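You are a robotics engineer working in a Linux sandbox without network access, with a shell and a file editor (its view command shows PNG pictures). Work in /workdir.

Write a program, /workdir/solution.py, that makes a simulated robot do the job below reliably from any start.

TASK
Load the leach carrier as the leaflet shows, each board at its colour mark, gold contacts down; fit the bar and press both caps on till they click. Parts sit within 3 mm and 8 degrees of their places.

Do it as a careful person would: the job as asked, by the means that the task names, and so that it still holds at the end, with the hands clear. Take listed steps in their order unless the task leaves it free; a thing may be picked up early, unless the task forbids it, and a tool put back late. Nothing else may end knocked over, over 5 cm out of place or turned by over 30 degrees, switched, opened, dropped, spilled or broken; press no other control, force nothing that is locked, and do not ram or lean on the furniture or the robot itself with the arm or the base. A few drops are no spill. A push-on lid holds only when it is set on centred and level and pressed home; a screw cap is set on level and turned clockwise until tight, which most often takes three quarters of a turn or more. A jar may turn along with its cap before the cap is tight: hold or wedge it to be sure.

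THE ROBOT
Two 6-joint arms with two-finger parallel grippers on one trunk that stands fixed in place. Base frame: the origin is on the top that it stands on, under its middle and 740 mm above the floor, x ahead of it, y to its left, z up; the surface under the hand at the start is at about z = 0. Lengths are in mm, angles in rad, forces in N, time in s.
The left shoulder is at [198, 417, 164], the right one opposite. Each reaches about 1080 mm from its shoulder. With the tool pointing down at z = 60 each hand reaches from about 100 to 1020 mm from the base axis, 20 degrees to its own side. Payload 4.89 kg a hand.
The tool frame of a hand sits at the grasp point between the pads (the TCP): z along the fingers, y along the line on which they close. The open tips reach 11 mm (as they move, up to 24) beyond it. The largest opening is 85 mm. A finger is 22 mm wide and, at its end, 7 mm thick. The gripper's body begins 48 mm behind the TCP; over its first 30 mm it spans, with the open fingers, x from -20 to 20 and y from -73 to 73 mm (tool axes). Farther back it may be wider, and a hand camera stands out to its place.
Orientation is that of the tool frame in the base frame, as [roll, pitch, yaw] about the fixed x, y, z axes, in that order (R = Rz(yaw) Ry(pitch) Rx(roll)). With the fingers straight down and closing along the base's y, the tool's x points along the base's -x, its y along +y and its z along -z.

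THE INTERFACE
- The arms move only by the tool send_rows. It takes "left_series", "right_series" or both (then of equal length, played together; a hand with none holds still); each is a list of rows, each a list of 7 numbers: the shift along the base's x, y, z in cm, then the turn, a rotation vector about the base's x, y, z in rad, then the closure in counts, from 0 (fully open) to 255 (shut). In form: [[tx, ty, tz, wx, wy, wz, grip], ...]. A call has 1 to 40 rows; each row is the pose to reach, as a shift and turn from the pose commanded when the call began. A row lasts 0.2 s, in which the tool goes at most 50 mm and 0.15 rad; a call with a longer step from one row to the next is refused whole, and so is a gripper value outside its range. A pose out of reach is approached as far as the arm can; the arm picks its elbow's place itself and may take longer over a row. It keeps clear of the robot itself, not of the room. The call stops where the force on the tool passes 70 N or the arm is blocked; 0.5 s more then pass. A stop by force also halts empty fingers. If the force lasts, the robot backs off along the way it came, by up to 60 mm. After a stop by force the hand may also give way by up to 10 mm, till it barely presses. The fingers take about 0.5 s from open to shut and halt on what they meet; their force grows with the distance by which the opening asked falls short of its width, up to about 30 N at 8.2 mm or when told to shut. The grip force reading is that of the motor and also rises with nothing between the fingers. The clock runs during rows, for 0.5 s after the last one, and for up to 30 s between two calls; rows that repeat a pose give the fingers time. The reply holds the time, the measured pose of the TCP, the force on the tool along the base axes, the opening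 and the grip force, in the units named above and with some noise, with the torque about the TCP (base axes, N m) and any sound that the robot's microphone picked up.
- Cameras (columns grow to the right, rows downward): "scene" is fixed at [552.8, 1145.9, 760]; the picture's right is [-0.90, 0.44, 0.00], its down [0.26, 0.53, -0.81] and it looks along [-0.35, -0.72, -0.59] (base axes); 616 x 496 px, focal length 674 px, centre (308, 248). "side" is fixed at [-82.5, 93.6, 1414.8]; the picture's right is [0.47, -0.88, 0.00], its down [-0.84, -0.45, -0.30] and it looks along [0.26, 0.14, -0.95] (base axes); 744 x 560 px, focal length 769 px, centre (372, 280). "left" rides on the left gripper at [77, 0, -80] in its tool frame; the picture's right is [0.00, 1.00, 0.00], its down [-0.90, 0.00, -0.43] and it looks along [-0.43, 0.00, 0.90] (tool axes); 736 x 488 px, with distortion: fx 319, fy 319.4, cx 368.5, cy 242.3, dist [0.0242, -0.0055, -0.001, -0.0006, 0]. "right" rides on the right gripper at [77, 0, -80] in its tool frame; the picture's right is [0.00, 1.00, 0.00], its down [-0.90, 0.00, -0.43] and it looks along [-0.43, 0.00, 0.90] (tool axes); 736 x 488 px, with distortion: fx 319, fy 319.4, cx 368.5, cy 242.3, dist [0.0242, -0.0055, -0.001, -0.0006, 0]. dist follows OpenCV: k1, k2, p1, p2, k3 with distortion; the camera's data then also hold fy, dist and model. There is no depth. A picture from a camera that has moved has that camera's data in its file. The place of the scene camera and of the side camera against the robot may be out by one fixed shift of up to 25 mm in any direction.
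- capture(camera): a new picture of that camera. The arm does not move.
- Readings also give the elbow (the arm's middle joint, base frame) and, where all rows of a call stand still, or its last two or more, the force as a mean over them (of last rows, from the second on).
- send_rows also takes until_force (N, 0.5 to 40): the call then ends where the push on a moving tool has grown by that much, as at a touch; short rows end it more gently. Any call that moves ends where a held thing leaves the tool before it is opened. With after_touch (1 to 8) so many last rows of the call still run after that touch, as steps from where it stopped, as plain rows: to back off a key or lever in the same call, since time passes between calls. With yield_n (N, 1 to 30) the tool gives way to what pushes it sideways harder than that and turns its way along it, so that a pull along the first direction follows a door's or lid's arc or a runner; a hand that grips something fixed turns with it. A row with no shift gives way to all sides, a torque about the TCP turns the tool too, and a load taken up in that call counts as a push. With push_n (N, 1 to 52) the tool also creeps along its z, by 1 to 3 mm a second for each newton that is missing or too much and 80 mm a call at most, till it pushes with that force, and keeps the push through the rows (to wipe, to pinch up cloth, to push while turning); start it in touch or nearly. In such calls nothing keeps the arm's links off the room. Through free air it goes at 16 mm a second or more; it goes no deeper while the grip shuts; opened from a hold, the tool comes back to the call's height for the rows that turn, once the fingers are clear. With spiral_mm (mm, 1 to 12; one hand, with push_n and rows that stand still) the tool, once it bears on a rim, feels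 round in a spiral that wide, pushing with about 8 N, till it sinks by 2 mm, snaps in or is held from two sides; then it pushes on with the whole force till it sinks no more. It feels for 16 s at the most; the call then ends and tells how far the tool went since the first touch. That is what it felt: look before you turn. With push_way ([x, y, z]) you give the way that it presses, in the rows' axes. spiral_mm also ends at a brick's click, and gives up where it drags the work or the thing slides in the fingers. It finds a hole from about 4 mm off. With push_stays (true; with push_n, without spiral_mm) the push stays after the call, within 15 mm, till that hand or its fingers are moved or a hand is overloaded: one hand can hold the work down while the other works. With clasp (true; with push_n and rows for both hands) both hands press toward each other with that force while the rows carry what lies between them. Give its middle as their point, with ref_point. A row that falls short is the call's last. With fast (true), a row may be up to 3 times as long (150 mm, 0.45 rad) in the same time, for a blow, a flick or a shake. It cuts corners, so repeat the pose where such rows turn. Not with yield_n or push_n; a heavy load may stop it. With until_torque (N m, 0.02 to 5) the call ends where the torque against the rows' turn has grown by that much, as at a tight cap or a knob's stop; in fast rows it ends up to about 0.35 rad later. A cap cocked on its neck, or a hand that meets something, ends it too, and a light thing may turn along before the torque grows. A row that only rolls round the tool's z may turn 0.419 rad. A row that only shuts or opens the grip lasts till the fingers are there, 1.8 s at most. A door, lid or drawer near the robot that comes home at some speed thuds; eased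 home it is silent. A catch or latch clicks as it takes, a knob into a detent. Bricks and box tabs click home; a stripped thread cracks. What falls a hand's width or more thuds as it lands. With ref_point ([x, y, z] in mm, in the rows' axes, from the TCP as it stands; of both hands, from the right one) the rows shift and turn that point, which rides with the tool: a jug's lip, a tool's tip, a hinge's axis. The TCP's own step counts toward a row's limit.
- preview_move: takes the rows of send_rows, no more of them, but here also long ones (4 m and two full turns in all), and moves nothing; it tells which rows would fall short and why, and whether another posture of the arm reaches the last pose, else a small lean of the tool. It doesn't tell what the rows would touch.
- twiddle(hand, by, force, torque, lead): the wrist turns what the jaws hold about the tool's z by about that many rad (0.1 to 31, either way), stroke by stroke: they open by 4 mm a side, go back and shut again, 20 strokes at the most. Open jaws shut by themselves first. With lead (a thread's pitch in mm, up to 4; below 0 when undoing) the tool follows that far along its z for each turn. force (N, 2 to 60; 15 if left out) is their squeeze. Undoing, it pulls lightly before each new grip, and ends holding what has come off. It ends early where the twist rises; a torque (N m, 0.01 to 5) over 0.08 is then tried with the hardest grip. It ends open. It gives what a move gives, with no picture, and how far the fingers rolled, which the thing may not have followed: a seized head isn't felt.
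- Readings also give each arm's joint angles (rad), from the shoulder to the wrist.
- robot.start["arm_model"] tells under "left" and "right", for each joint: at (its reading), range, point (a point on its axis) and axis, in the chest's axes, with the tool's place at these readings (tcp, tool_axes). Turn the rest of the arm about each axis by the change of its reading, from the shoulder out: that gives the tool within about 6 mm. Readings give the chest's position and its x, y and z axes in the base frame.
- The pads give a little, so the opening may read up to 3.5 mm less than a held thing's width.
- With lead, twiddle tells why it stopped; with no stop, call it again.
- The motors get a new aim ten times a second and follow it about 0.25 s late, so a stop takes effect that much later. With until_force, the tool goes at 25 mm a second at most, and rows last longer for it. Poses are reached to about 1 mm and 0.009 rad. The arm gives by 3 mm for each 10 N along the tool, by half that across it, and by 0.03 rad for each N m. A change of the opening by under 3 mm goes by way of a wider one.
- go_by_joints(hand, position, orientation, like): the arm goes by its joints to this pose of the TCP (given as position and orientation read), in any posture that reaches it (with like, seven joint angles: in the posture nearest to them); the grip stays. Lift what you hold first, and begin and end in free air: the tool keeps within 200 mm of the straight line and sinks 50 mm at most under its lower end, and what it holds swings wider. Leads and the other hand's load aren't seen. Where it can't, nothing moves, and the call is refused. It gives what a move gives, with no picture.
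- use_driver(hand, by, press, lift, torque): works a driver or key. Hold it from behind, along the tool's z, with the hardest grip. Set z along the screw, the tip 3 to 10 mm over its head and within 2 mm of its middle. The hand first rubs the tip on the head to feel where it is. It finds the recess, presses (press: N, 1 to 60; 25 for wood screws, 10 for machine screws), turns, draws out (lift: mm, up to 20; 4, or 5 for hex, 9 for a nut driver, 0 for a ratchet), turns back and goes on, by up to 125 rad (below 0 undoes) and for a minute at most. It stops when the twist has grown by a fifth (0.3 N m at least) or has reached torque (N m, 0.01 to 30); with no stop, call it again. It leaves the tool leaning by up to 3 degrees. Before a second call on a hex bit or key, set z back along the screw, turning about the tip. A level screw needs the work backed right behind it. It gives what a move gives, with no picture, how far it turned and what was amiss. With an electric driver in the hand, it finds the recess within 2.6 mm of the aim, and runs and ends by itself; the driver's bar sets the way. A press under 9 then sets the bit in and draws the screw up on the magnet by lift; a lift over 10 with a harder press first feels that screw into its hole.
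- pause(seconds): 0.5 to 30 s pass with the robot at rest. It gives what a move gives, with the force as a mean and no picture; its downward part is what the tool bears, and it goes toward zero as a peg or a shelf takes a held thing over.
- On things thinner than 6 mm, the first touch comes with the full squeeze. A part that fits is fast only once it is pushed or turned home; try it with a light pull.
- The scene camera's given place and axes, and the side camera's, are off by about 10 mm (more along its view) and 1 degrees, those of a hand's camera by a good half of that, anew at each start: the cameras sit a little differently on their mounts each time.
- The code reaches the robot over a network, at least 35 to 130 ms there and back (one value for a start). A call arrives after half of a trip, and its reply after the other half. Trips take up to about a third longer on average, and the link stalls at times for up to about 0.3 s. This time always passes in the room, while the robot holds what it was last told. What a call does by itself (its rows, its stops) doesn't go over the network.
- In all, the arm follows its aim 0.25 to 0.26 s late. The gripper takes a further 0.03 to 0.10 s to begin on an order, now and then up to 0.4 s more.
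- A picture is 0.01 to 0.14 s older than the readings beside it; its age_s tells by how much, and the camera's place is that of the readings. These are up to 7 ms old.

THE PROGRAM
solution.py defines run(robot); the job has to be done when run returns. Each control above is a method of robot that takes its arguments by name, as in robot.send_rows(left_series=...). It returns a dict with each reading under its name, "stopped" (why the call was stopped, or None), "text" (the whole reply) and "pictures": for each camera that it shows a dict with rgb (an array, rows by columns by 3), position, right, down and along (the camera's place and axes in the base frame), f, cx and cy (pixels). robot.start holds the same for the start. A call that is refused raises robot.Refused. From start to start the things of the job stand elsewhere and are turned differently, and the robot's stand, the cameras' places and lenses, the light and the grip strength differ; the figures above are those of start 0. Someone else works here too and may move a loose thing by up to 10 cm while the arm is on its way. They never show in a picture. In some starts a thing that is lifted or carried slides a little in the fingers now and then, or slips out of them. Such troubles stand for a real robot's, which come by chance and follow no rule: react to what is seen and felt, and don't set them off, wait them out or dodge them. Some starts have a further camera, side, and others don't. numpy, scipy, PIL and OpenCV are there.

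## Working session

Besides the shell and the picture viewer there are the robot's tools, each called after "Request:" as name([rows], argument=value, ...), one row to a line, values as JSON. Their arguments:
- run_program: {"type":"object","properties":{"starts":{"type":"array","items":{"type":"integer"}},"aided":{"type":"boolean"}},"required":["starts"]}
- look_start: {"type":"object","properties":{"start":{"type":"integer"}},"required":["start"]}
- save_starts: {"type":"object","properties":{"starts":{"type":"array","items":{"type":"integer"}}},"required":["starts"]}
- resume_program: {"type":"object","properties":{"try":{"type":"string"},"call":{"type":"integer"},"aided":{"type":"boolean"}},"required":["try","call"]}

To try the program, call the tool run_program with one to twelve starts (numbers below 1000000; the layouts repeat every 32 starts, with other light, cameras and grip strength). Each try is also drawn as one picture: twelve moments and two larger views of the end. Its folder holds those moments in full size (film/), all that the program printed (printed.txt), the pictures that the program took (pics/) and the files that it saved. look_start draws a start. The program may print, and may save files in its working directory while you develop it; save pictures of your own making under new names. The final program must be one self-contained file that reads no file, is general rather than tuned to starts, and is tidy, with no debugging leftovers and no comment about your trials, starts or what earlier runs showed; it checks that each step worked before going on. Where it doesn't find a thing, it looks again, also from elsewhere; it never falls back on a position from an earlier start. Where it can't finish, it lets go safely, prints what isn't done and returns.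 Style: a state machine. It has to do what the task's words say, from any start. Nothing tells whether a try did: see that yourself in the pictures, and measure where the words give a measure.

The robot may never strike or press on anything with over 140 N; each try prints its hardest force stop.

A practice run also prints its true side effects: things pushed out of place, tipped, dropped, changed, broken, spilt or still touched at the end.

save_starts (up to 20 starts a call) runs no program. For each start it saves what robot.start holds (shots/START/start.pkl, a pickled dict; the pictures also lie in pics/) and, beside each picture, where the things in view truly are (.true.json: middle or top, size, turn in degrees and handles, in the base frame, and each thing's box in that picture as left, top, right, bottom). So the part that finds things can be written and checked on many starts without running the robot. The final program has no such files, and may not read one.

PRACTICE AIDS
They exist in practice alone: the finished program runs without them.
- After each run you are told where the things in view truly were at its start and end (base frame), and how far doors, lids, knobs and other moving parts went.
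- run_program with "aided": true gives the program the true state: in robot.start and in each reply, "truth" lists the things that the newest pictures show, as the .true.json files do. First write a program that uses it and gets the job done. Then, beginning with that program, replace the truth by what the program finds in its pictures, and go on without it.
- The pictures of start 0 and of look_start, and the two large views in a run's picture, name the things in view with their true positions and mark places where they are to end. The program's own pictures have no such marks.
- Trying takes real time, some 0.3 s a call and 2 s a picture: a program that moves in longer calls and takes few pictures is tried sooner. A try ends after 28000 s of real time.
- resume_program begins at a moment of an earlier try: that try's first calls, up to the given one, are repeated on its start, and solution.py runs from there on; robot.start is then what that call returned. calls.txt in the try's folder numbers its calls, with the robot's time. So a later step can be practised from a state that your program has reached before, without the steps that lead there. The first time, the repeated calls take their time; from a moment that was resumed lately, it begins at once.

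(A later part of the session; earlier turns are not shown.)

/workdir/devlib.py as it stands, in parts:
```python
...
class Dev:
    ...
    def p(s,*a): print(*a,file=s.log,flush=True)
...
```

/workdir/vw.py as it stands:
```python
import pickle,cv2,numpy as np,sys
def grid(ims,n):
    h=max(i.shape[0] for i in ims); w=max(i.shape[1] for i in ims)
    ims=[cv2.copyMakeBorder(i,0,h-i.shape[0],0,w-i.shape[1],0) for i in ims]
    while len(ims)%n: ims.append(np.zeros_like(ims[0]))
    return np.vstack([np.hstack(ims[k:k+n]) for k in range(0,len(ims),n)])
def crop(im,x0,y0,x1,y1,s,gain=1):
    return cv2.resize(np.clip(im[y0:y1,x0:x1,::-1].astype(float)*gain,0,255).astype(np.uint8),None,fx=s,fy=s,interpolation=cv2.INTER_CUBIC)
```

View /workdir/v/a.png

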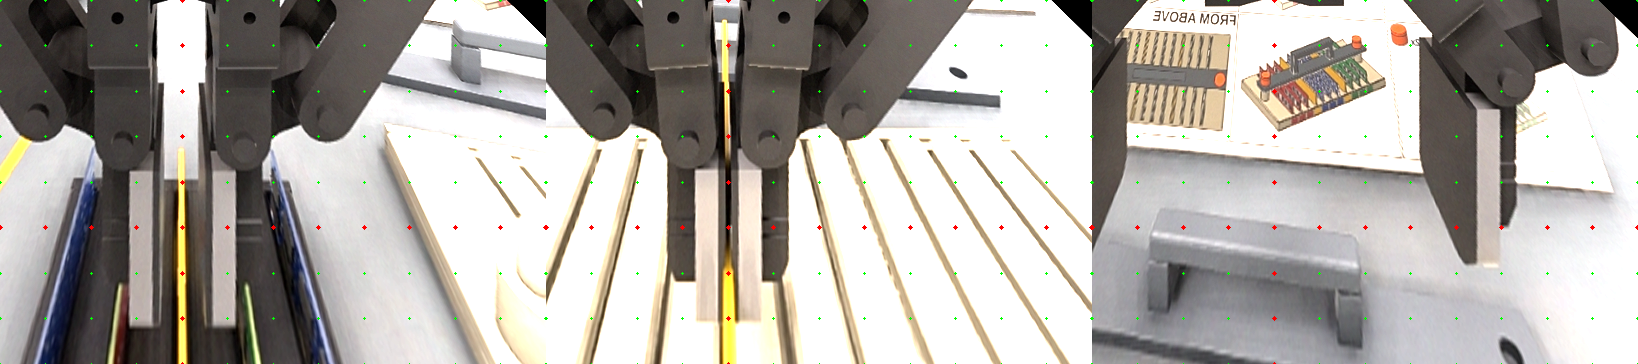

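```bash
cd /workdir
mkdir -p src; cat > src/p1_geometry.py <<'E'
"""Loads the leach carrier: dividers, boards, clamp bar and caps, in the leaflet's order.

Everything is found with the two hand cameras, which are first calibrated on the carrier.
Lengths are in mm and angles in rad; a pose is a 4 x 4 matrix in the base frame.
"""
import itertools
from dataclasses import dataclass, field

import cv2
import numpy as np
from scipy.optimize import least_squares
from scipy.spatial.transform import Rotation

# The carrier and the racks are trays with like slots. A tray's x runs across its slots and its y
# along them; the carrier's x points to its red end.
TRAY_TOP = 17.0
TRAY_HALF_WIDTH = 74.9
SLOT_HALF_MOUTH = 3.35
STOP_TOP = 14.0
SLOT_FLOOR = 8.0
CARRIER_PITCH = 20.0
CARRIER_HALF_LENGTH = 141.0
RACK_PITCH = 22.0
POST_X = 128.0
POST_SHOULDER = 39.0
PIN_TOP = 58.0

# A board's frame lies in the middle of its top edge, with x along it and y toward its chips.
BOARD_HEIGHT = 30.0
BOARD_TOP = SLOT_FLOOR + BOARD_HEIGHT
BOARD_LENGTH = {"yellow": 140.0, "green": 133.35, "blue": 67.6, "red": 133.35}
HALF_SLOT_Y = 35.9
LOADING_ORDER = ("yellow", "green", "blue", "red")
SLOT_COLOURS = 3 * ["green"] + ["yellow"] + 3 * ["blue"] + ["yellow"] + 3 * ["red"]

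BAR_HALF_LENGTH = 142.5
BAR_HALF_WIDTH = 15.0
BAR_THICKNESS = 8.0
BAR_HOLE_RADIUS = 4.8
HANDLE_TOP = 48.0
HANDLE_WIDTH = 12.0
CAP_RADIUS = 11.0
CAP_HEIGHT = 16.0

# The robot.
ARM_BASE = {"left": np.array([60.0, 420.0]), "right": np.array([60.0, -420.0])}
MAST = np.array([0.0, 0.0])
WRIST_OFFSET = 127.0
FULL_GAP = 85.0
WORK_AREA = ((20.0, 620.0), (-400.0, 660.0))


class Trouble(Exception):
    """A step did not work out."""


def pose(x=0.0, y=0.0, z=0.0, yaw=0.0, pitch=0.0, roll=0.0):
    result = np.eye(4)
    result[:3, :3] = Rotation.from_euler("xyz", [roll, pitch, yaw]).as_matrix()
    result[:3, 3] = x, y, z
    return result


def twist(vector):
    """The pose for a rotation vector followed by a shift."""
    result = np.eye(4)
    result[:3, :3] = Rotation.from_rotvec(vector[:3]).as_matrix()
    result[:3, 3] = vector[3:]
    return result


def shifted(frame, shift):
    result = frame.copy()
    result[:3, 3] += shift
    return result


def raised(frame, height):
    return shifted(frame, (0.0, 0.0, height))


def inverse(frame):
    return np.linalg.inv(frame)


def apply(frame, points):
    return np.asarray(points, float) @ frame[:3, :3].T + frame[:3, 3]


def turn_between(start, end):
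    return Rotation.from_matrix(end[:3, :3] @ start[:3, :3].T).as_rotvec()


def heading(frame):
    """The yaw of a frame, read from its y axis."""
    return np.arctan2(-frame[0, 1], frame[1, 1])


def wrap(angle):
    return (angle + np.pi) % (2 * np.pi) - np.pi


def distance(a, b):
    return float(np.linalg.norm(np.asarray(a)[:2] - np.asarray(b)[:2]))


def lattice(xs, ys, zs):
    """All points with these coordinates, as an n x 3 array."""
    return np.stack(np.meshgrid(xs, ys, zs, indexing="ij"), -1).reshape(-1, 3).astype(float)


def circle(count):
    angles = np.arange(count) * 2 * np.pi / count
    return np.stack([np.cos(angles), np.sin(angles), np.zeros(count)], 1)


FINGERS_DOWN = pose(yaw=np.pi, roll=np.pi)
HALF_TURN = pose(yaw=np.pi)
CAMERA_ON_TOOL = pose(77.0, 0.0, -80.0, pitch=-0.445) @ pose(yaw=np.pi / 2)


def tool_pose(x, y, z, yaw=0.0, pitch=0.0):
    """A tool pointing down, its camera behind it as seen along yaw."""
    return pose(x, y, z, yaw, pitch) @ FINGERS_DOWN


def tip_reach(gap):
    """How far the fingertips stand beyond the TCP at this opening."""
    return 24.0 - 13.0 * (max(gap, 0.0) / FULL_GAP) ** 2.5


@dataclass(eq=False)
class Berth:
    """The room for one board in a tray."""
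    tray: "Tray"
    x: float
    y: float
    colour: str
    chips: int = 1
    filled: bool = False

    @property
    def length(self):
        return BOARD_LENGTH[self.colour]

    @property
    def frame(self):
        return self.tray.frame @ pose(self.x, self.y, BOARD_TOP, -self.chips * np.pi / 2)


@dataclass(eq=False)
class Tray:
    frame: np.ndarray
    slots: int
    is_carrier: bool = False
    berths: list = field(default_factory=list)
    bar_fitted: bool = False

    @property
    def slot_xs(self):
        pitch = CARRIER_PITCH if self.is_carrier else RACK_PITCH
        return (np.arange(self.slots) - (self.slots - 1) / 2) * pitch

    @property
    def half_length(self):
        return CARRIER_HALF_LENGTH if self.is_carrier else self.slots * RACK_PITCH / 2

    @property
    def centre(self):
        return self.frame[:3, 3]

    @property
    def corners(self):
        return apply(self.frame, lattice([-self.half_length, self.half_length],
                                         [-TRAY_HALF_WIDTH, TRAY_HALF_WIDTH], [TRAY_TOP]))

    def covers(self, points, margin=0.0):
        local = np.abs(apply(inverse(self.frame), points))
        return (local[..., 0] < self.half_length + margin) & (local[..., 1] < TRAY_HALF_WIDTH + margin)

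    def blocks(self):
        """What stands on the tray, as boxes (lowest corner, highest corner) in its frame."""
        boxes = [((b.x - 2.0, b.y - b.length / 2 - 1, TRAY_TOP), (b.x + 2.0, b.y + b.length / 2 + 1, BOARD_TOP + 1))
                 for b in self.berths if b.filled]
        if self.is_carrier:
            boxes += [((x - 12, -12, TRAY_TOP), (x + 12, 12, PIN_TOP + 6)) for x in (-POST_X, POST_X)]
        if self.bar_fitted:
            boxes += [((-145, -17, POST_SHOULDER), (145, 17, POST_SHOULDER + BAR_THICKNESS)),
                      ((-57, -8, POST_SHOULDER), (57, 8, POST_SHOULDER + HANDLE_TOP))]
        return boxes

    def in_sight(self, eye, points):
        """Which points nothing on the tray hides from the eye, all in the tray's frame."""
        clear = np.ones(len(points), bool)
        rays = eye - points
        rays[np.abs(rays) < 1e-6] = 1e-6
        for low, high in self.blocks():
            a, b = (np.array(low) - points) / rays, (np.array(high) - points) / rays
            enter, leave = np.minimum(a, b).max(1), np.maximum(a, b).min(1)
            clear &= (enter > leave) | (leave <= 0)
        return clear


def berths_of(tray, x, colour):
    ys = (-HALF_SLOT_Y, HALF_SLOT_Y) if colour == "blue" else (0.0,)
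    return [Berth(tray, x, y, colour) for y in ys]


def new_carrier(frame):
    carrier = Tray(frame, len(SLOT_COLOURS), is_carrier=True)
    for x, colour in zip(carrier.slot_xs, SLOT_COLOURS):
        carrier.berths += berths_of(carrier, x, colour)
    return carrier
E
cat > src/p2_vision.py <<'E'


# ---------------------------------------------------------------------------------------------
# Cameras and edge fitting

class Camera:
    """A hand camera at one place. mount is its measured error against the nominal mounting."""

    def __init__(self, lens, tool, gap, mount=None):
        self.lens, self.tool, self.gap = lens, tool, gap
        self.margin = 10.0 if mount is None else 3.0
        self.remount(np.zeros(6) if mount is None else mount)

    def remount(self, mount):
        self.frame = self.tool @ CAMERA_ON_TOOL @ twist(mount)
        self.eye = self.frame[:3, 3]

    def project(self, points):
        local = (np.asarray(points, float) - self.eye) @ self.frame[:3, :3]
        depth = np.maximum(local[..., 2], 1e-3)
        x, y = np.clip(local[..., 0] / depth, -2, 2), np.clip(local[..., 1] / depth, -2, 2)
        k1, k2, p1, p2, k3 = self.lens.get("dist", np.zeros(5))
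        r2 = x * x + y * y
        gain = 1 + r2 * (k1 + r2 * (k2 + r2 * k3))
        x, y = x * gain + 2 * p1 * x * y + p2 * (r2 + 2 * x * x), y * gain + p1 * (r2 + 2 * y * y) + 2 * p2 * x * y
        return np.stack([self.lens["cx"] + self.lens["f"] * x,
                         self.lens["cy"] + self.lens.get("fy", self.lens["f"]) * y], -1)

    def frames(self, points, border=6.0):
        """Which points fall within the picture."""
        pixels = self.project(points)
        size = np.array(self.lens["rgb"].shape[1::-1])
        return np.all((pixels > border) & (pixels < size - 1 - border), -1)

    def shows(self, points, border=6.0):
        """Which points fall within the picture and are not behind the gripper."""
        to_tool = inverse(self.tool)
        eye, local = apply(to_tool, self.eye), apply(to_tool, points)
        tip, half, m = tip_reach(self.gap), self.gap / 2, self.margin
        seen = self.frames(points, border)
        for x in (13.0, 0.0, -13.0):
            share = (eye[0] - x) / np.maximum(eye[0] - local[..., 0], 1e-3)
            y = np.abs(eye[1] + share * (local[..., 1] - eye[1]))
            z = eye[2] + share * (local[..., 2] - eye[2])
            finger = (z < tip + m) & (y > half - m) & (y < half + 14 + m)
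            linkage = (z < tip - 34 + m) & (y < half + 55 + m) & (y > half - 25 - m)
            seen &= (share > 1) | ~(finger | linkage | (z < -44 + m))
        return seen


class View(Camera):
    """A picture from a hand camera."""

    def __init__(self, picture, gap, mount=None):
        nominal = np.eye(4)
        nominal[:3, :3] = Rotation.from_matrix(np.stack([picture[k] for k in ("right", "down", "along")], 1)).as_matrix()
        nominal[:3, 3] = picture["position"]
        super().__init__(picture, nominal @ inverse(CAMERA_ON_TOOL), gap, mount)
        self.rgb = np.asarray(picture["rgb"], np.float32)
        self.grey = self.rgb.mean(2)

    def sample(self, points, image=None):
        return read_pixels(self.rgb if image is None else image, self.project(points))


def read_pixels(image, pixels):
    """The image's values at an array of pixel places (n x 2 or n x m x 2)."""
    grid = pixels.astype(np.float32).reshape(pixels.shape[0], -1, 2)
    values = cv2.remap(image, grid, None, cv2.INTER_CUBIC, borderMode=cv2.BORDER_REPLICATE)
    return values.reshape(pixels.shape[:-1] + image.shape[2:])


def unit(vectors):
    return vectors / np.maximum(np.linalg.norm(vectors, axis=-1, keepdims=True), 1e-9)


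def colour_masks(rgb):
    """For each colour of the job, which of these values have it."""
    hsv = cv2.cvtColor(np.clip(rgb, 0, 255).astype(np.float32).reshape(-1, 1, 3), cv2.COLOR_RGB2HSV)
    hue, saturation, value = (hsv[..., k].reshape(rgb.shape[:-1]) for k in range(3))
    vivid = (saturation > 0.42) & (saturation * value > 14)
    return {"yellow": vivid & (hue > 34) & (hue < 62) & (saturation > 0.55),
            "green": vivid & (hue > 95) & (hue < 175),
            "blue": vivid & (hue > 205) & (hue < 260),
            "red": vivid & ((hue > 340) | (hue < 22)),
            "orange": vivid & (hue > 6) & (hue < 32) & (saturation > 0.55)}


@dataclass
class Edges:
    """Points on a thing's level edges, with normals toward the brighter side and a kind each."""
    points: np.ndarray
    normals: np.ndarray
    kinds: np.ndarray

    @staticmethod
    def join(parts):
        """parts holds (points, normal or normals, kind)."""
        return Edges(np.concatenate([p for p, _, _ in parts]),
                     np.concatenate([np.broadcast_to(np.asarray(n, float), p.shape) for p, n, _ in parts]),
                     np.concatenate([np.full(len(p), kind) for p, _, kind in parts]))

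    def __getitem__(self, chosen):
        return Edges(self.points[chosen], self.normals[chosen], self.kinds[chosen])


class Trace:
    """Where a view shows the edges that lie within reach (mm) of their expected places."""

    def __init__(self, view, frame, edges, reach, image=None):
        self.view = view
        edges = edges[view.shows(apply(frame, edges.points))]
        self.expected = edges.kinds
        self.edges, self.pixels, self.across, self.scale = edges, np.zeros((0, 2)), np.zeros((0, 2)), np.zeros(0)
        if len(edges.kinds):
            self._search(view.grey if image is None else image, frame, reach)

    def _search(self, image, frame, reach):
        view, edges = self.view, self.edges
        pixels = view.project(apply(frame, edges.points))
        along = unit(view.project(apply(frame, edges.points + np.cross(edges.normals, (0, 0, 1.0)))) - pixels)
        across = along[:, ::-1] * (-1, 1)
        scale = np.sum(across * (view.project(apply(frame, edges.points + edges.normals)) - pixels), 1)
        across, scale = across * np.sign(scale)[:, None], np.abs(scale)
        limit = np.clip(reach * scale, 2.0, 45.0)
        offsets = np.arange(-limit.max() - 1, limit.max() + 1.01, 0.25)
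        lines = pixels[:, None] + offsets[None, :, None] * across[:, None]
        profile = np.mean([read_pixels(image, lines + k * along[:, None]) for k in (-1.2, 0, 1.2)], 0)
        slope, offsets = profile[:, 6:] - profile[:, :-6], offsets[3:-3]
        inner = np.where(np.abs(offsets[1:-1]) <= limit[:, None], slope[:, 1:-1], 0)
        peaks = (inner >= slope[:, :-2]) & (inner > slope[:, 2:]) & (inner > 0.3 * inner.max(1, keepdims=True))
        # A slot's mouth is the outermost of the steps that lead down into the slot.
        outermost = peaks.shape[1] - np.argmax(peaks[:, ::-1], 1)
        best = np.where(edges.kinds == "slot", outermost, np.argmax(inner * peaks, 1) + 1)
        rows = np.arange(len(best))
        a, b, c = slope[rows, best - 1], slope[rows, best], slope[rows, best + 1]
        offset = offsets[best] + 0.25 * np.clip((a - c) / np.minimum(2 * (a - 2 * b + c), -1e-6), -1, 1)
        found = peaks.any(1) & (b > 2.0 + 0.035 * np.abs(profile).max(1))
        self.edges, self.across, self.scale = edges[found], across[found], scale[found]
        self.pixels = (pixels + offset[:, None] * across)[found]

    def errors(self, frame):
        """How far (mm) each found edge lies from where this frame puts it."""
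        return np.sum((self.view.project(apply(frame, self.edges.points)) - self.pixels) * self.across, 1) / self.scale

    def support(self, frame, kind, tolerance=0.8):
        """The number of points of this kind that agree with the frame, and their share."""
        agree = np.abs(self.errors(frame)) < np.maximum(tolerance, 0.8 / self.scale)
        count = int(np.sum(agree & (self.edges.kinds == kind)))
        return count, count / max(np.sum(self.expected == kind), 1)


def slid(frame, step):
    """The frame moved within its own xy plane; the turn is given as mm at 100 mm."""
    return frame @ pose(step[0], step[1], 0.0, step[2] / 100)


def fit_flat(trace, frame, softness):
    """The frame, slid and turned to match the trace best."""
    def errors(step):
        return np.r_[trace.errors(slid(frame, step)), 0.02 * step]
    return slid(frame, least_squares(errors, np.zeros(3), loss="cauchy", f_scale=softness).x)


def fit_mount(traces, frame, mount, softness):
    """The flat frame and the camera's mounting error that match the traces best."""
    def errors(x):
        for trace in traces:
            trace.view.remount(x[3:] * scales)
        return np.concatenate([t.errors(slid(frame, x[:3])) for t in traces] + [0.02 * x[3:]])
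    scales = np.array([0.002, 0.002, 0.002, 1.0, 1.0, 1.0])
    best = least_squares(errors, np.r_[np.zeros(3), mount / scales], loss="cauchy", f_scale=softness).x
    errors(best)
    return slid(frame, best[:3]), best[3:] * scales


class TopView:
    """A view redrawn as seen from above on the level z: rows run along x and columns along y."""

    def __init__(self, view, z, area=WORK_AREA, step=2.0):
        xs, ys = np.arange(*area[0], step), np.arange(*area[1], step)
        self.step = step
        self.points = lattice(xs, ys, [z]).reshape(len(xs), len(ys), 3)
        self.valid = view.shows(self.points, 2.0)
        for spot, radius in ((ARM_BASE["left"], 85), (ARM_BASE["right"], 85), (MAST, 55)):
            self.valid &= np.linalg.norm(self.points[..., :2] - spot, axis=-1) > radius
        pixels_per_step = step * view.lens["f"] / (view.eye[2] - z)
        smooth = cv2.GaussianBlur(view.rgb, (0, 0), max(0.4 * pixels_per_step, 0.3))
        self.rgb = np.clip(view.sample(self.points, smooth), 0, 255)

    def best_box(self, contrast, half_size, bonus=None):
        """The box in which contrast stands out most against all four of its sides: (score, frame)."""
        side = int(np.hypot(*self.valid.shape))
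        length, width = (int(round(2 * h / self.step)) for h in half_size)
        rim = int(round(12 / self.step))
        layers = np.dstack([self.valid, contrast * self.valid,
                            self.valid * (0 if bonus is None else bonus)]).astype(np.float32)

        def attempt(angle):
            warp = cv2.getRotationMatrix2D((self.valid.shape[1] / 2, self.valid.shape[0] / 2), np.degrees(angle), 1)
            warp[:, 2] += (side - np.array(self.valid.shape[::-1])) / 2
            turned = cv2.warpAffine(layers, warp, (side, side))
            body = cv2.blur(turned, (width, length))
            inside = body[..., 1] / np.maximum(body[..., 0], 1e-3)
            flanks = []
            for axis, size, span in ((0, (width, rim), length), (1, (rim, length), width)):
                strip = cv2.blur(turned[..., :2], size)
                level = np.where(strip[..., 0] > 0.15, strip[..., 1] / np.maximum(strip[..., 0], 1e-3), np.nan)
                for sign in (-1, 1):
                    flanks.append(np.nan_to_num(inside - np.roll(level, sign * (span + rim + 2) // 2, axis), nan=0.1))
            score = np.min(flanks, 0) + np.mean(flanks, 0) + body[..., 2]
            score[body[..., 0] < 0.6] = -9
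            _, value, _, spot = cv2.minMaxLoc(score)
            column, row = cv2.invertAffineTransform(warp) @ (spot[0] - 0.5 * (1 - width % 2),
                                                             spot[1] - 0.5 * (1 - length % 2), 1)
            x, y = self.points[0, 0, :2] + self.step * np.array([row, column])
            return value, angle, pose(x, y, 0.0, -angle)

        rough = max((attempt(a) for a in np.radians(np.arange(0, 180, 6))), key=lambda r: r[0])
        score, _, frame = max((attempt(rough[1] + a) for a in np.radians([-3, -1.5, 0, 1.5, 3])), key=lambda r: r[0])
        return score, frame


def around(point, radius):
    return (point[0] - radius, point[0] + radius), (point[1] - radius, point[1] + radius)


# ---------------------------------------------------------------------------------------------
# The carrier and the racks

def tray_edges(tray, frame, view, with_slots):
    """The edges of the tray that the view can show if the tray lies at this frame."""
    eye = apply(inverse(frame), view.eye)
    half = tray.half_length
    xs, ys = np.arange(-half + 5, half - 4, 4.0), np.arange(-68.0, 69.0, 4.0)
    parts = []
    for s in (-1, 1):
        if tray.is_carrier:
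            parts.append((lattice(xs, [s * TRAY_HALF_WIDTH], [TRAY_TOP]), (0, -s, 0), "rail"))
            parts.append((lattice([s * half], ys, [TRAY_TOP]), (-s, 0, 0), "end"))
        else:
            # A rack is darker than the bench, so its silhouette counts.
            rail_z = 0.0 if s * eye[1] > TRAY_HALF_WIDTH else TRAY_TOP
            end_z = 0.0 if s * eye[0] > half else STOP_TOP
            parts.append((lattice(xs, [s * TRAY_HALF_WIDTH], [rail_z]), (0, s, 0), "rail"))
            parts.append((lattice([s * half], ys, [end_z]), (s, 0, 0), "end"))
        if with_slots:
            mouths = lattice(tray.slot_xs + s * SLOT_HALF_MOUTH, np.linspace(-62, 62, 16), [TRAY_TOP])
            parts.append((mouths, (s, 0, 0), "slot"))
    edges = Edges.join(parts)
    return edges[tray.in_sight(eye, edges.points)]


def tray_is_confirmed(trace, frame):
    rails, ends, slots = (trace.support(frame, kind) for kind in ("rail", "end", "slot"))
    across = (slots[0] >= 30 and slots[1] > 0.5) or (ends[0] >= 12 and ends[1] > 0.6)
    return rails[0] >= 8 and rails[1] > 0.5 and across and (ends[1] > 0.4 or np.sum(trace.expected == "end") < 10)


def fit_tray(view, tray, frame, reach=6.0):
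    """The tray's exact frame near the given one, or None if the view doesn't show it there."""
    stages = [(reach, False, 1.5), (reach / 2, False, 0.7)] if reach > 3 else []
    for span, with_slots, softness in stages + [(2.5, True, 0.5), (1.5, True, 0.25)]:
        trace = Trace(view, frame, tray_edges(tray, frame, view, with_slots), span)
        frame = fit_flat(trace, frame, softness)
    trace_log("fit", tray.slots, np.round(frame[:2, 3], 2), round(np.degrees(heading(frame)), 2), [(k, n, round(s, 2)) for k in ("rail", "end", "slot") for n, s in [trace.support(frame, k)]])  #DBG
    return frame if tray_is_confirmed(trace, frame) else None


def paleness(rgb):
    """High on the carrier, low on the racks and on whatever is coloured."""
    return np.log(rgb.min(-1) + 10)


def spot_tray(view, tray, area):
    """A rough frame for the tray within the area, turned as nearly like its last one as may be."""
    top = TopView(view, TRAY_TOP, area, 3.0)
    contrast = paleness(top.rgb) * (1 if tray.is_carrier else -1)
    score, frame = top.best_box(contrast, (tray.half_length, TRAY_HALF_WIDTH))
    trace_log("spot", tray.slots, round(score, 2), np.round(frame[:2, 3], 1), round(np.degrees(heading(frame)), 1))  #DBG
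    if score < 0.25:
        return None
    return frame if frame[:3, 0] @ tray.frame[:3, 0] > 0 else frame @ HALF_TURN


def spot_racks(view, carrier):
    """Rough middles of the dark, colourful boxes on the bench."""
    top = TopView(view, TRAY_TOP + 8, step=3.0)
    top.valid &= ~carrier.covers(top.points, 5.0)
    masks = colour_masks(top.rgb)
    colourful = 1.5 * (masks["yellow"] | masks["green"] | masks["blue"] | masks["red"])
    middles = []
    for _ in range(3):
        score, frame = top.best_box(-paleness(top.rgb), (2.7 * RACK_PITCH, TRAY_HALF_WIDTH), colourful)
        within = Tray(frame, 5).covers(top.points) & top.valid
        colours = sum(masks[colour][within].sum() >= 6 for colour in LOADING_ORDER)
        trace_log("rack?", round(score, 2), np.round(frame[:2, 3]), [int(masks[c][within].sum()) for c in LOADING_ORDER])  #DBG
        if score > 0.7 and colours >= 2:
            middles.append(frame[:3, 3])
        top.valid &= ~Tray(frame, 6).covers(top.points, 5.0)
    return middles


def identify_rack(view, middle):
    """The rack near this point, with the number of slots that fits its outline best."""
    best, best_share = None, 0.0
    for slots in (4, 5, 6, 7):
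        rack = Tray(np.eye(4), slots)
        rough = spot_tray(view, rack, around(middle, 140))
        if rough is None:
            continue
        rack.berths = [Berth(rack, x, 0.0, "yellow", filled=True) for x in rack.slot_xs]
        for guess in (rough, rough @ pose(yaw=np.pi / 2)):
            rack.frame = fit_tray(view, rack, guess, 12.0)
            if rack.frame is None:
                continue
            trace = Trace(view, rack.frame, tray_edges(rack, rack.frame, view, True), 1.5)
            share = sum(trace.support(rack.frame, kind)[1] for kind in ("rail", "end"))
            share += np.mean([top_edge_share(view, berth.frame, 120.0) for berth in rack.berths])
            if share > best_share:
                best, best_share = Tray(rack.frame, slots), share
    return best


def top_edge_share(view, frame, length):
    """Along what share of a board's top edge the view shows a thin bright line."""
    xs, ys = np.linspace(-0.45, 0.45, 20) * length, np.arange(-4.5, 4.6, 0.25)
    points = apply(frame, lattice(xs, ys, [0.0])).reshape(len(xs), len(ys), 3)
    points = points[view.shows(points).all(1)]
    if len(points) < 3:
        return 0.0
    level = view.sample(points, view.rgb.max(2))
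    ridge = level[:, 8:-8] / (np.maximum(level[:, :-16], level[:, 16:]) + 5)
    return float(np.mean(ridge.max(1) > 1.1))


def face_colours(view, tray, x, ys):
    """The share of each colour on the upper part of a board standing in the slot at x."""
    points = apply(tray.frame, lattice([x], ys, np.arange(BOARD_TOP - 14, BOARD_TOP - 2, 1.0)))
    points = points[view.shows(points)]
    if len(points) < 60:
        return None
    masks = colour_masks(view.sample(points))
    return {colour: float(masks[colour].mean()) for colour in LOADING_ORDER}


def read_rack(view, rack):
    """The boards in a rack seen from one end, or None if some slot is not plain to see."""
    eye = apply(inverse(rack.frame), view.eye)
    berths = []
    for x in rack.slot_xs:
        halves = [face_colours(view, rack, x, s * np.arange(6.0, 64.0)) for s in (-1, 1)]
        if None in halves:
            return None
        shares = {colour: (halves[0][colour] + halves[1][colour]) / 2 for colour in LOADING_ORDER}
        colour = max(shares, key=shares.get)
        trace_log("slot", x, {k: round(v, 2) for k, v in shares.items()})  #DBG
        if shares[colour] < 0.08:
            continue
        if shares[colour] < 0.6 * sum(shares.values()):
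            return None
        # Black chips cover much of one face.
        facing = 1 if eye[0] > x else -1
        chips = facing if sum(shares.values()) < 0.75 else -facing
        for berth, half in zip(berths_of(rack, x, colour), halves):
            berth.chips, berth.filled = chips, colour != "blue" or half[colour] > 0.08
            berths.append(berth)
    return berths


def mark_evidence(view, carrier):
    """Above zero if the marks on a side face show red toward the carrier's x, below zero if green."""
    eye = apply(inverse(carrier.frame), view.eye)
    if abs(eye[1]) < TRAY_HALF_WIDTH + 0.15 * eye[2]:
        return 0.0
    evidence = 0.0
    for x, colour in zip(carrier.slot_xs, SLOT_COLOURS):
        points = apply(carrier.frame, lattice(x + np.arange(-5.0, 6.0), [np.sign(eye[1]) * TRAY_HALF_WIDTH],
                                              np.arange(4.0, 14.0)))
        if colour in ("red", "green") and view.shows(points).all():
            masks = colour_masks(view.sample(points))
            evidence += np.sign(x) * (masks["red"].mean() - masks["green"].mean())
    return evidence


def calibrate(views, carrier):
    """The camera's mounting error and the carrier's frame from several views of it, or None."""
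    traces, frame = [], None
    for view in views:
        own, mount = spot_tray(view, carrier, around(carrier.centre, 260)), np.zeros(6)
        if own is None:
            continue
        for span, with_slots, softness in ((14, False, 2.5), (6, False, 1.0), (2.5, True, 0.5), (1.5, True, 0.3)):
            trace = Trace(view, own, tray_edges(carrier, own, view, with_slots), span)
            own, mount = fit_mount([trace], own, mount, softness)
        if tray_is_confirmed(trace, own):
            traces.append(trace)
            frame = own
    if len(traces) < 3:
        return None
    mount = np.zeros(6)
    for softness in (5.0, 1.0, 0.3):
        frame, mount = fit_mount(traces, frame, mount, softness)
    spread = [np.percentile(np.abs(trace.errors(frame)), 80) for trace in traces]
    trace_log("calibrated", np.round(mount, 4), np.round(frame[:2, 3], 2), round(np.degrees(heading(frame)), 2), np.round(spread, 2))  #DBG
    return (mount, frame) if max(spread) < 0.8 else None
E
cat > off.py <<'E'
import glob,pickle,json,time,sys,os,re
from PIL import Image
def trace_log(*a): print('   ',*a)
for f in sorted(glob.glob('/workdir/src/p*.py')): exec(compile(open(f).read(),f,'exec'))
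from vw import grid,crop
np.set_printoptions(precision=3,suppress=True,linewidth=170,legacy='1.25')
E
cat > t1.py <<'E'
exec(open('off.py').read())
S=pickle.load(open('runs/005_start1/shots.pkl','rb')); S8=pickle.load(open('runs/008_start1/shots.pkl','rb')); S9=pickle.load(open('runs/009_start1/shots.pkl','rb'))
V=lambda s,m=None:View(s['pic'],s['st'][s['hand']+'_finger_gap'],m)
print(np.round(V(S[0]).tool,3),S[0]['st']['right_position'])
t=time.time(); v=V(S8[1]); c=new_carrier(np.eye(4)); c.frame=spot_tray(v,c,WORK_AREA); print(time.time()-t); mids=spot_racks(v,c); print(mids,time.time()-t)
m,c.frame=calibrate([V(S[i]) for i in (3,4,5,8)],c); print(time.time()-t)
print([mark_evidence(V(S[i],m),c) for i in range(10)])
for i in range(13): fit_tray(V(S[i],m),c,c.frame@pose(2,-3,0,.01))
print(time.time()-t)
r=identify_rack(V(S[19],m),[285,-100]); print(r.slots,r.frame[:2,3],time.time()-t)
r.berths=read_rack(V(S[17],m),r)
r.berths=read_rack(V(S[15],m),r); print(r.berths and [(b.x,b.y,b.colour,b.chips,b.filled) for b in r.berths])
for k in range(5): fit_tray(V(S9[k*7],m),r,r.frame)
for k in range(5): fit_tray(V(S9[k*7+3],m),c,c.frame)
E
python3 t1.py
```

```text
[[ -1.      0.     -0.    375.96 ]
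 [  0.      1.      0.001 133.06 ]
 [  0.      0.001  -1.    179.462]
 [  0.      0.      0.      1.   ]] [376.3, 133.0, 179.7]
    spot 11 0.63 [327.5 132.5] -90.0
1.472921371459961
    rack? 2.42 [ 275. -103.] [220, 44, 234, 200]
    rack? 1.41 [324. 364.] [144, 3, 0, 23]
    rack? 0.97 [ 557. -303.] [0, 0, 0, 0]
[array([ 275.283, -103.39 ,    0.   ]), array([324.41 , 363.695,   0.   ])] 5.18572473526001
    spot 11 0.66 [158.   77.3] -78.0
    spot 11 0.32 [333. 132.] -90.0
    spot 11 0.65 [317.3 139.9] -84.0
    spot 11 0.85 [327. 135.] -88.5
    calibrated [-0.012 -0.002  0.011 -0.548  4.894 -8.108] [327.46 133.74] -89.82 [0.2  0.18 0.27]
7.074894666671753
[0.0, 0.0, 0.0, 0.0, 0.0, 0.0, 0.0, 0.0, 2.6363636363636362, 0.0]
    fit 11 [327.24 134.05] -89.85 [('rail', 69, 1.0), ('end', 54, 1.0), ('slot', 328, 0.93)]
    fit 11 [327.51 134.41] -89.84 [('rail', 98, 1.0), ('end', 30, 0.91), ('slot', 316, 1.0)]
    fit 11 [326.96 133.77] -89.84 [('rail', 110, 1.0), ('end', 28, 1.0), ('slot', 295, 0.97)]
    fit 11 [326.63 133.43] -89.83 [('rail', 106, 1.0), ('end', 39, 1.0), ('slot', 308, 0.96)]
    fit 11 [327.44 133.76] -89.8 [('rail', 95, 1.0), ('end', 28, 1.0), ('slot', 317, 0.97)]
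    fit 11 [327.47 133.78] -89.83 [('rail', 86, 1.0), ('end', 54, 1.0), ('slot', 305, 0.98)]
    fit 11 [327.32 133.97] -89.8 [('rail', 113, 1.0), ('end', 23, 1.0), ('slot', 308, 0.91)]
    fit 11 [327.68 133.06] -89.82 [('rail', 106, 1.0), ('end', 28, 1.0), ('slot', 265, 0.92)]
    fit 11 [327.46 133.7 ] -89.81 [('rail', 115, 1.0), ('end', 46, 1.0), ('slot', 299, 0.86)]
    fit 11 [327.61 133.72] -89.82 [('rail', 79, 1.0), ('end', 32, 1.0), ('slot', 267, 0.96)]
    fit 11 [328.14 133.69] -89.83 [('rail', 66, 1.0), ('end', 15, 1.0), ('slot', 280, 1.0)]
    fit 11 [327.68 134.36] -89.85 [('rail', 53, 0.96), ('end', 26, 1.0), ('slot', 270, 0.97)]
    fit 11 [326.52 133.5 ] -89.79 [('rail', 70, 1.0), ('end', 14, 1.0), ('slot', 178, 0.91)]
7.9331159591674805
    spot 4 0.72 [ 280.4 -117.7] -84.0
    fit 4 [ 279.08 -117.42] -96.77 [('rail', 20, 0.62), ('end', 15, 0.21), ('slot', 23, 0.29)]
    fit 4 [ 276.46 -128.55] 6.96 [('rail', 5, 0.16), ('end', 10, 0.14), ('slot', 13, 0.16)]
    spot 5 1.23 [ 279.4 -110. ] -100.5
    fit 5 [ 283.76 -103.7 ] 78.99 [('rail', 27, 0.84), ('end', 35, 0.5), ('slot', 1, 0.01)]
    fit 5 [ 274.64 -108.15] 165.27 [('rail', 0, 0.0), ('end', 4, 0.06), ('slot', 10, 0.1)]
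    spot 6 1.16 [ 280.5 -117.8] -102.0
    fit 6 [ 278.91 -128.8 ] 78.98 [('rail', 30, 0.68), ('end', 35, 0.54), ('slot', 15, 0.14)]
    fit 6 [ 280.58 -130.99] 169.03 [('rail', 26, 0.57), ('end', 26, 0.39), ('slot', 11, 0.1)]
    spot 7 1.01 [ 279.6 -114.5] -12.0
    fit 7 [ 273.96 -129.71] -10.97 [('rail', 31, 0.57), ('end', 26, 0.41), ('slot', 6, 0.05)]
    fit 7 [ 274.64 -131.37] 79.0 [('rail', 40, 0.83), ('end', 35, 1.0), ('slot', 96, 0.76)]
7 [ 274.643 -131.367] 9.196326971054077
    slot -66.0 {'yellow': 0.0, 'green': 0.0, 'blue': 0.0, 'red': 0.0}
    slot -66.0 {'yellow': 0.0, 'green': 0.0, 'blue': 0.0, 'red': 0.0}
    slot -44.0 {'yellow': 0.0, 'green': 0.0, 'blue': 0.0, 'red': 0.0}
    slot -22.0 {'yellow': 0.0, 'green': 0.0, 'blue': 0.24, 'red': 0.0}
    slot 0.0 {'yellow': 0.0, 'green': 0.0, 'blue': 0.0, 'red': 0.66}
    slot 22.0 {'yellow': 1.0, 'green': 0.0, 'blue': 0.0, 'red': 0.0}
    slot 44.0 {'yellow': 0.0, 'green': 0.51, 'blue': 0.0, 'red': 0.0}
    slot 66.0 {'yellow': 0.0, 'green': 0.0, 'blue': 0.35, 'red': 0.0}
[(-22.0, -35.9, 'blue', -1, True), (-22.0, 35.9, 'blue', -1, True), (0.0, 0.0, 'red', -1, True), (22.0, 0.0, 'yellow', 1, True), (44.0, 0.0, 'green', -1, True), (66.0, -35.9, 'blue', -1, True), (66.0, 35.9, 'blue', -1, True)]
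    fit 7 [ 278.49 -136.9 ] 79.01 [('rail', 27, 0.73), ('end', 34, 0.52), ('slot', 16, 0.12)]
    fit 7 [ 279.42 -132.24] 78.93 [('rail', 28, 0.76), ('end', 25, 0.45), ('slot', 69, 0.52)]
    fit 7 [ 274.3  -132.72] 78.56 [('rail', 27, 0.73), ('end', 18, 0.45), ('slot', 54, 0.55)]
    fit 7 [ 273.94 -131.35] 78.08 [('rail', 8, 0.47), ('end', 35, 0.52), ('slot', 93, 0.59)]
    fit 7 [ 279.3  -132.66] 78.56 [('rail', 27, 0.73), ('end', 2, 0.06), ('slot', 58, 0.45)]
    fit 11 [327.54 133.69] -89.64 [('rail', 72, 1.0), ('end', 30, 1.0), ('slot', 259, 0.96)]
    fit 11 [326.68 133.53] -89.83 [('rail', 74, 1.0), ('end', 18, 0.69), ('slot', 236, 0.85)]
    fit 11 [327.82 134.09] -89.72 [('rail', 65, 0.94), ('end', 17, 0.47), ('slot', 127, 0.73)]
    fit 11 [327.77 134.18] -89.88 [('rail', 51, 0.98), ('end', 42, 1.0), ('slot', 284, 0.84)]
    fit 11 [328.51 133.86] -89.85 [('rail', 67, 0.94), ('end', 0, 0.0), ('slot', 209, 0.78)]
```

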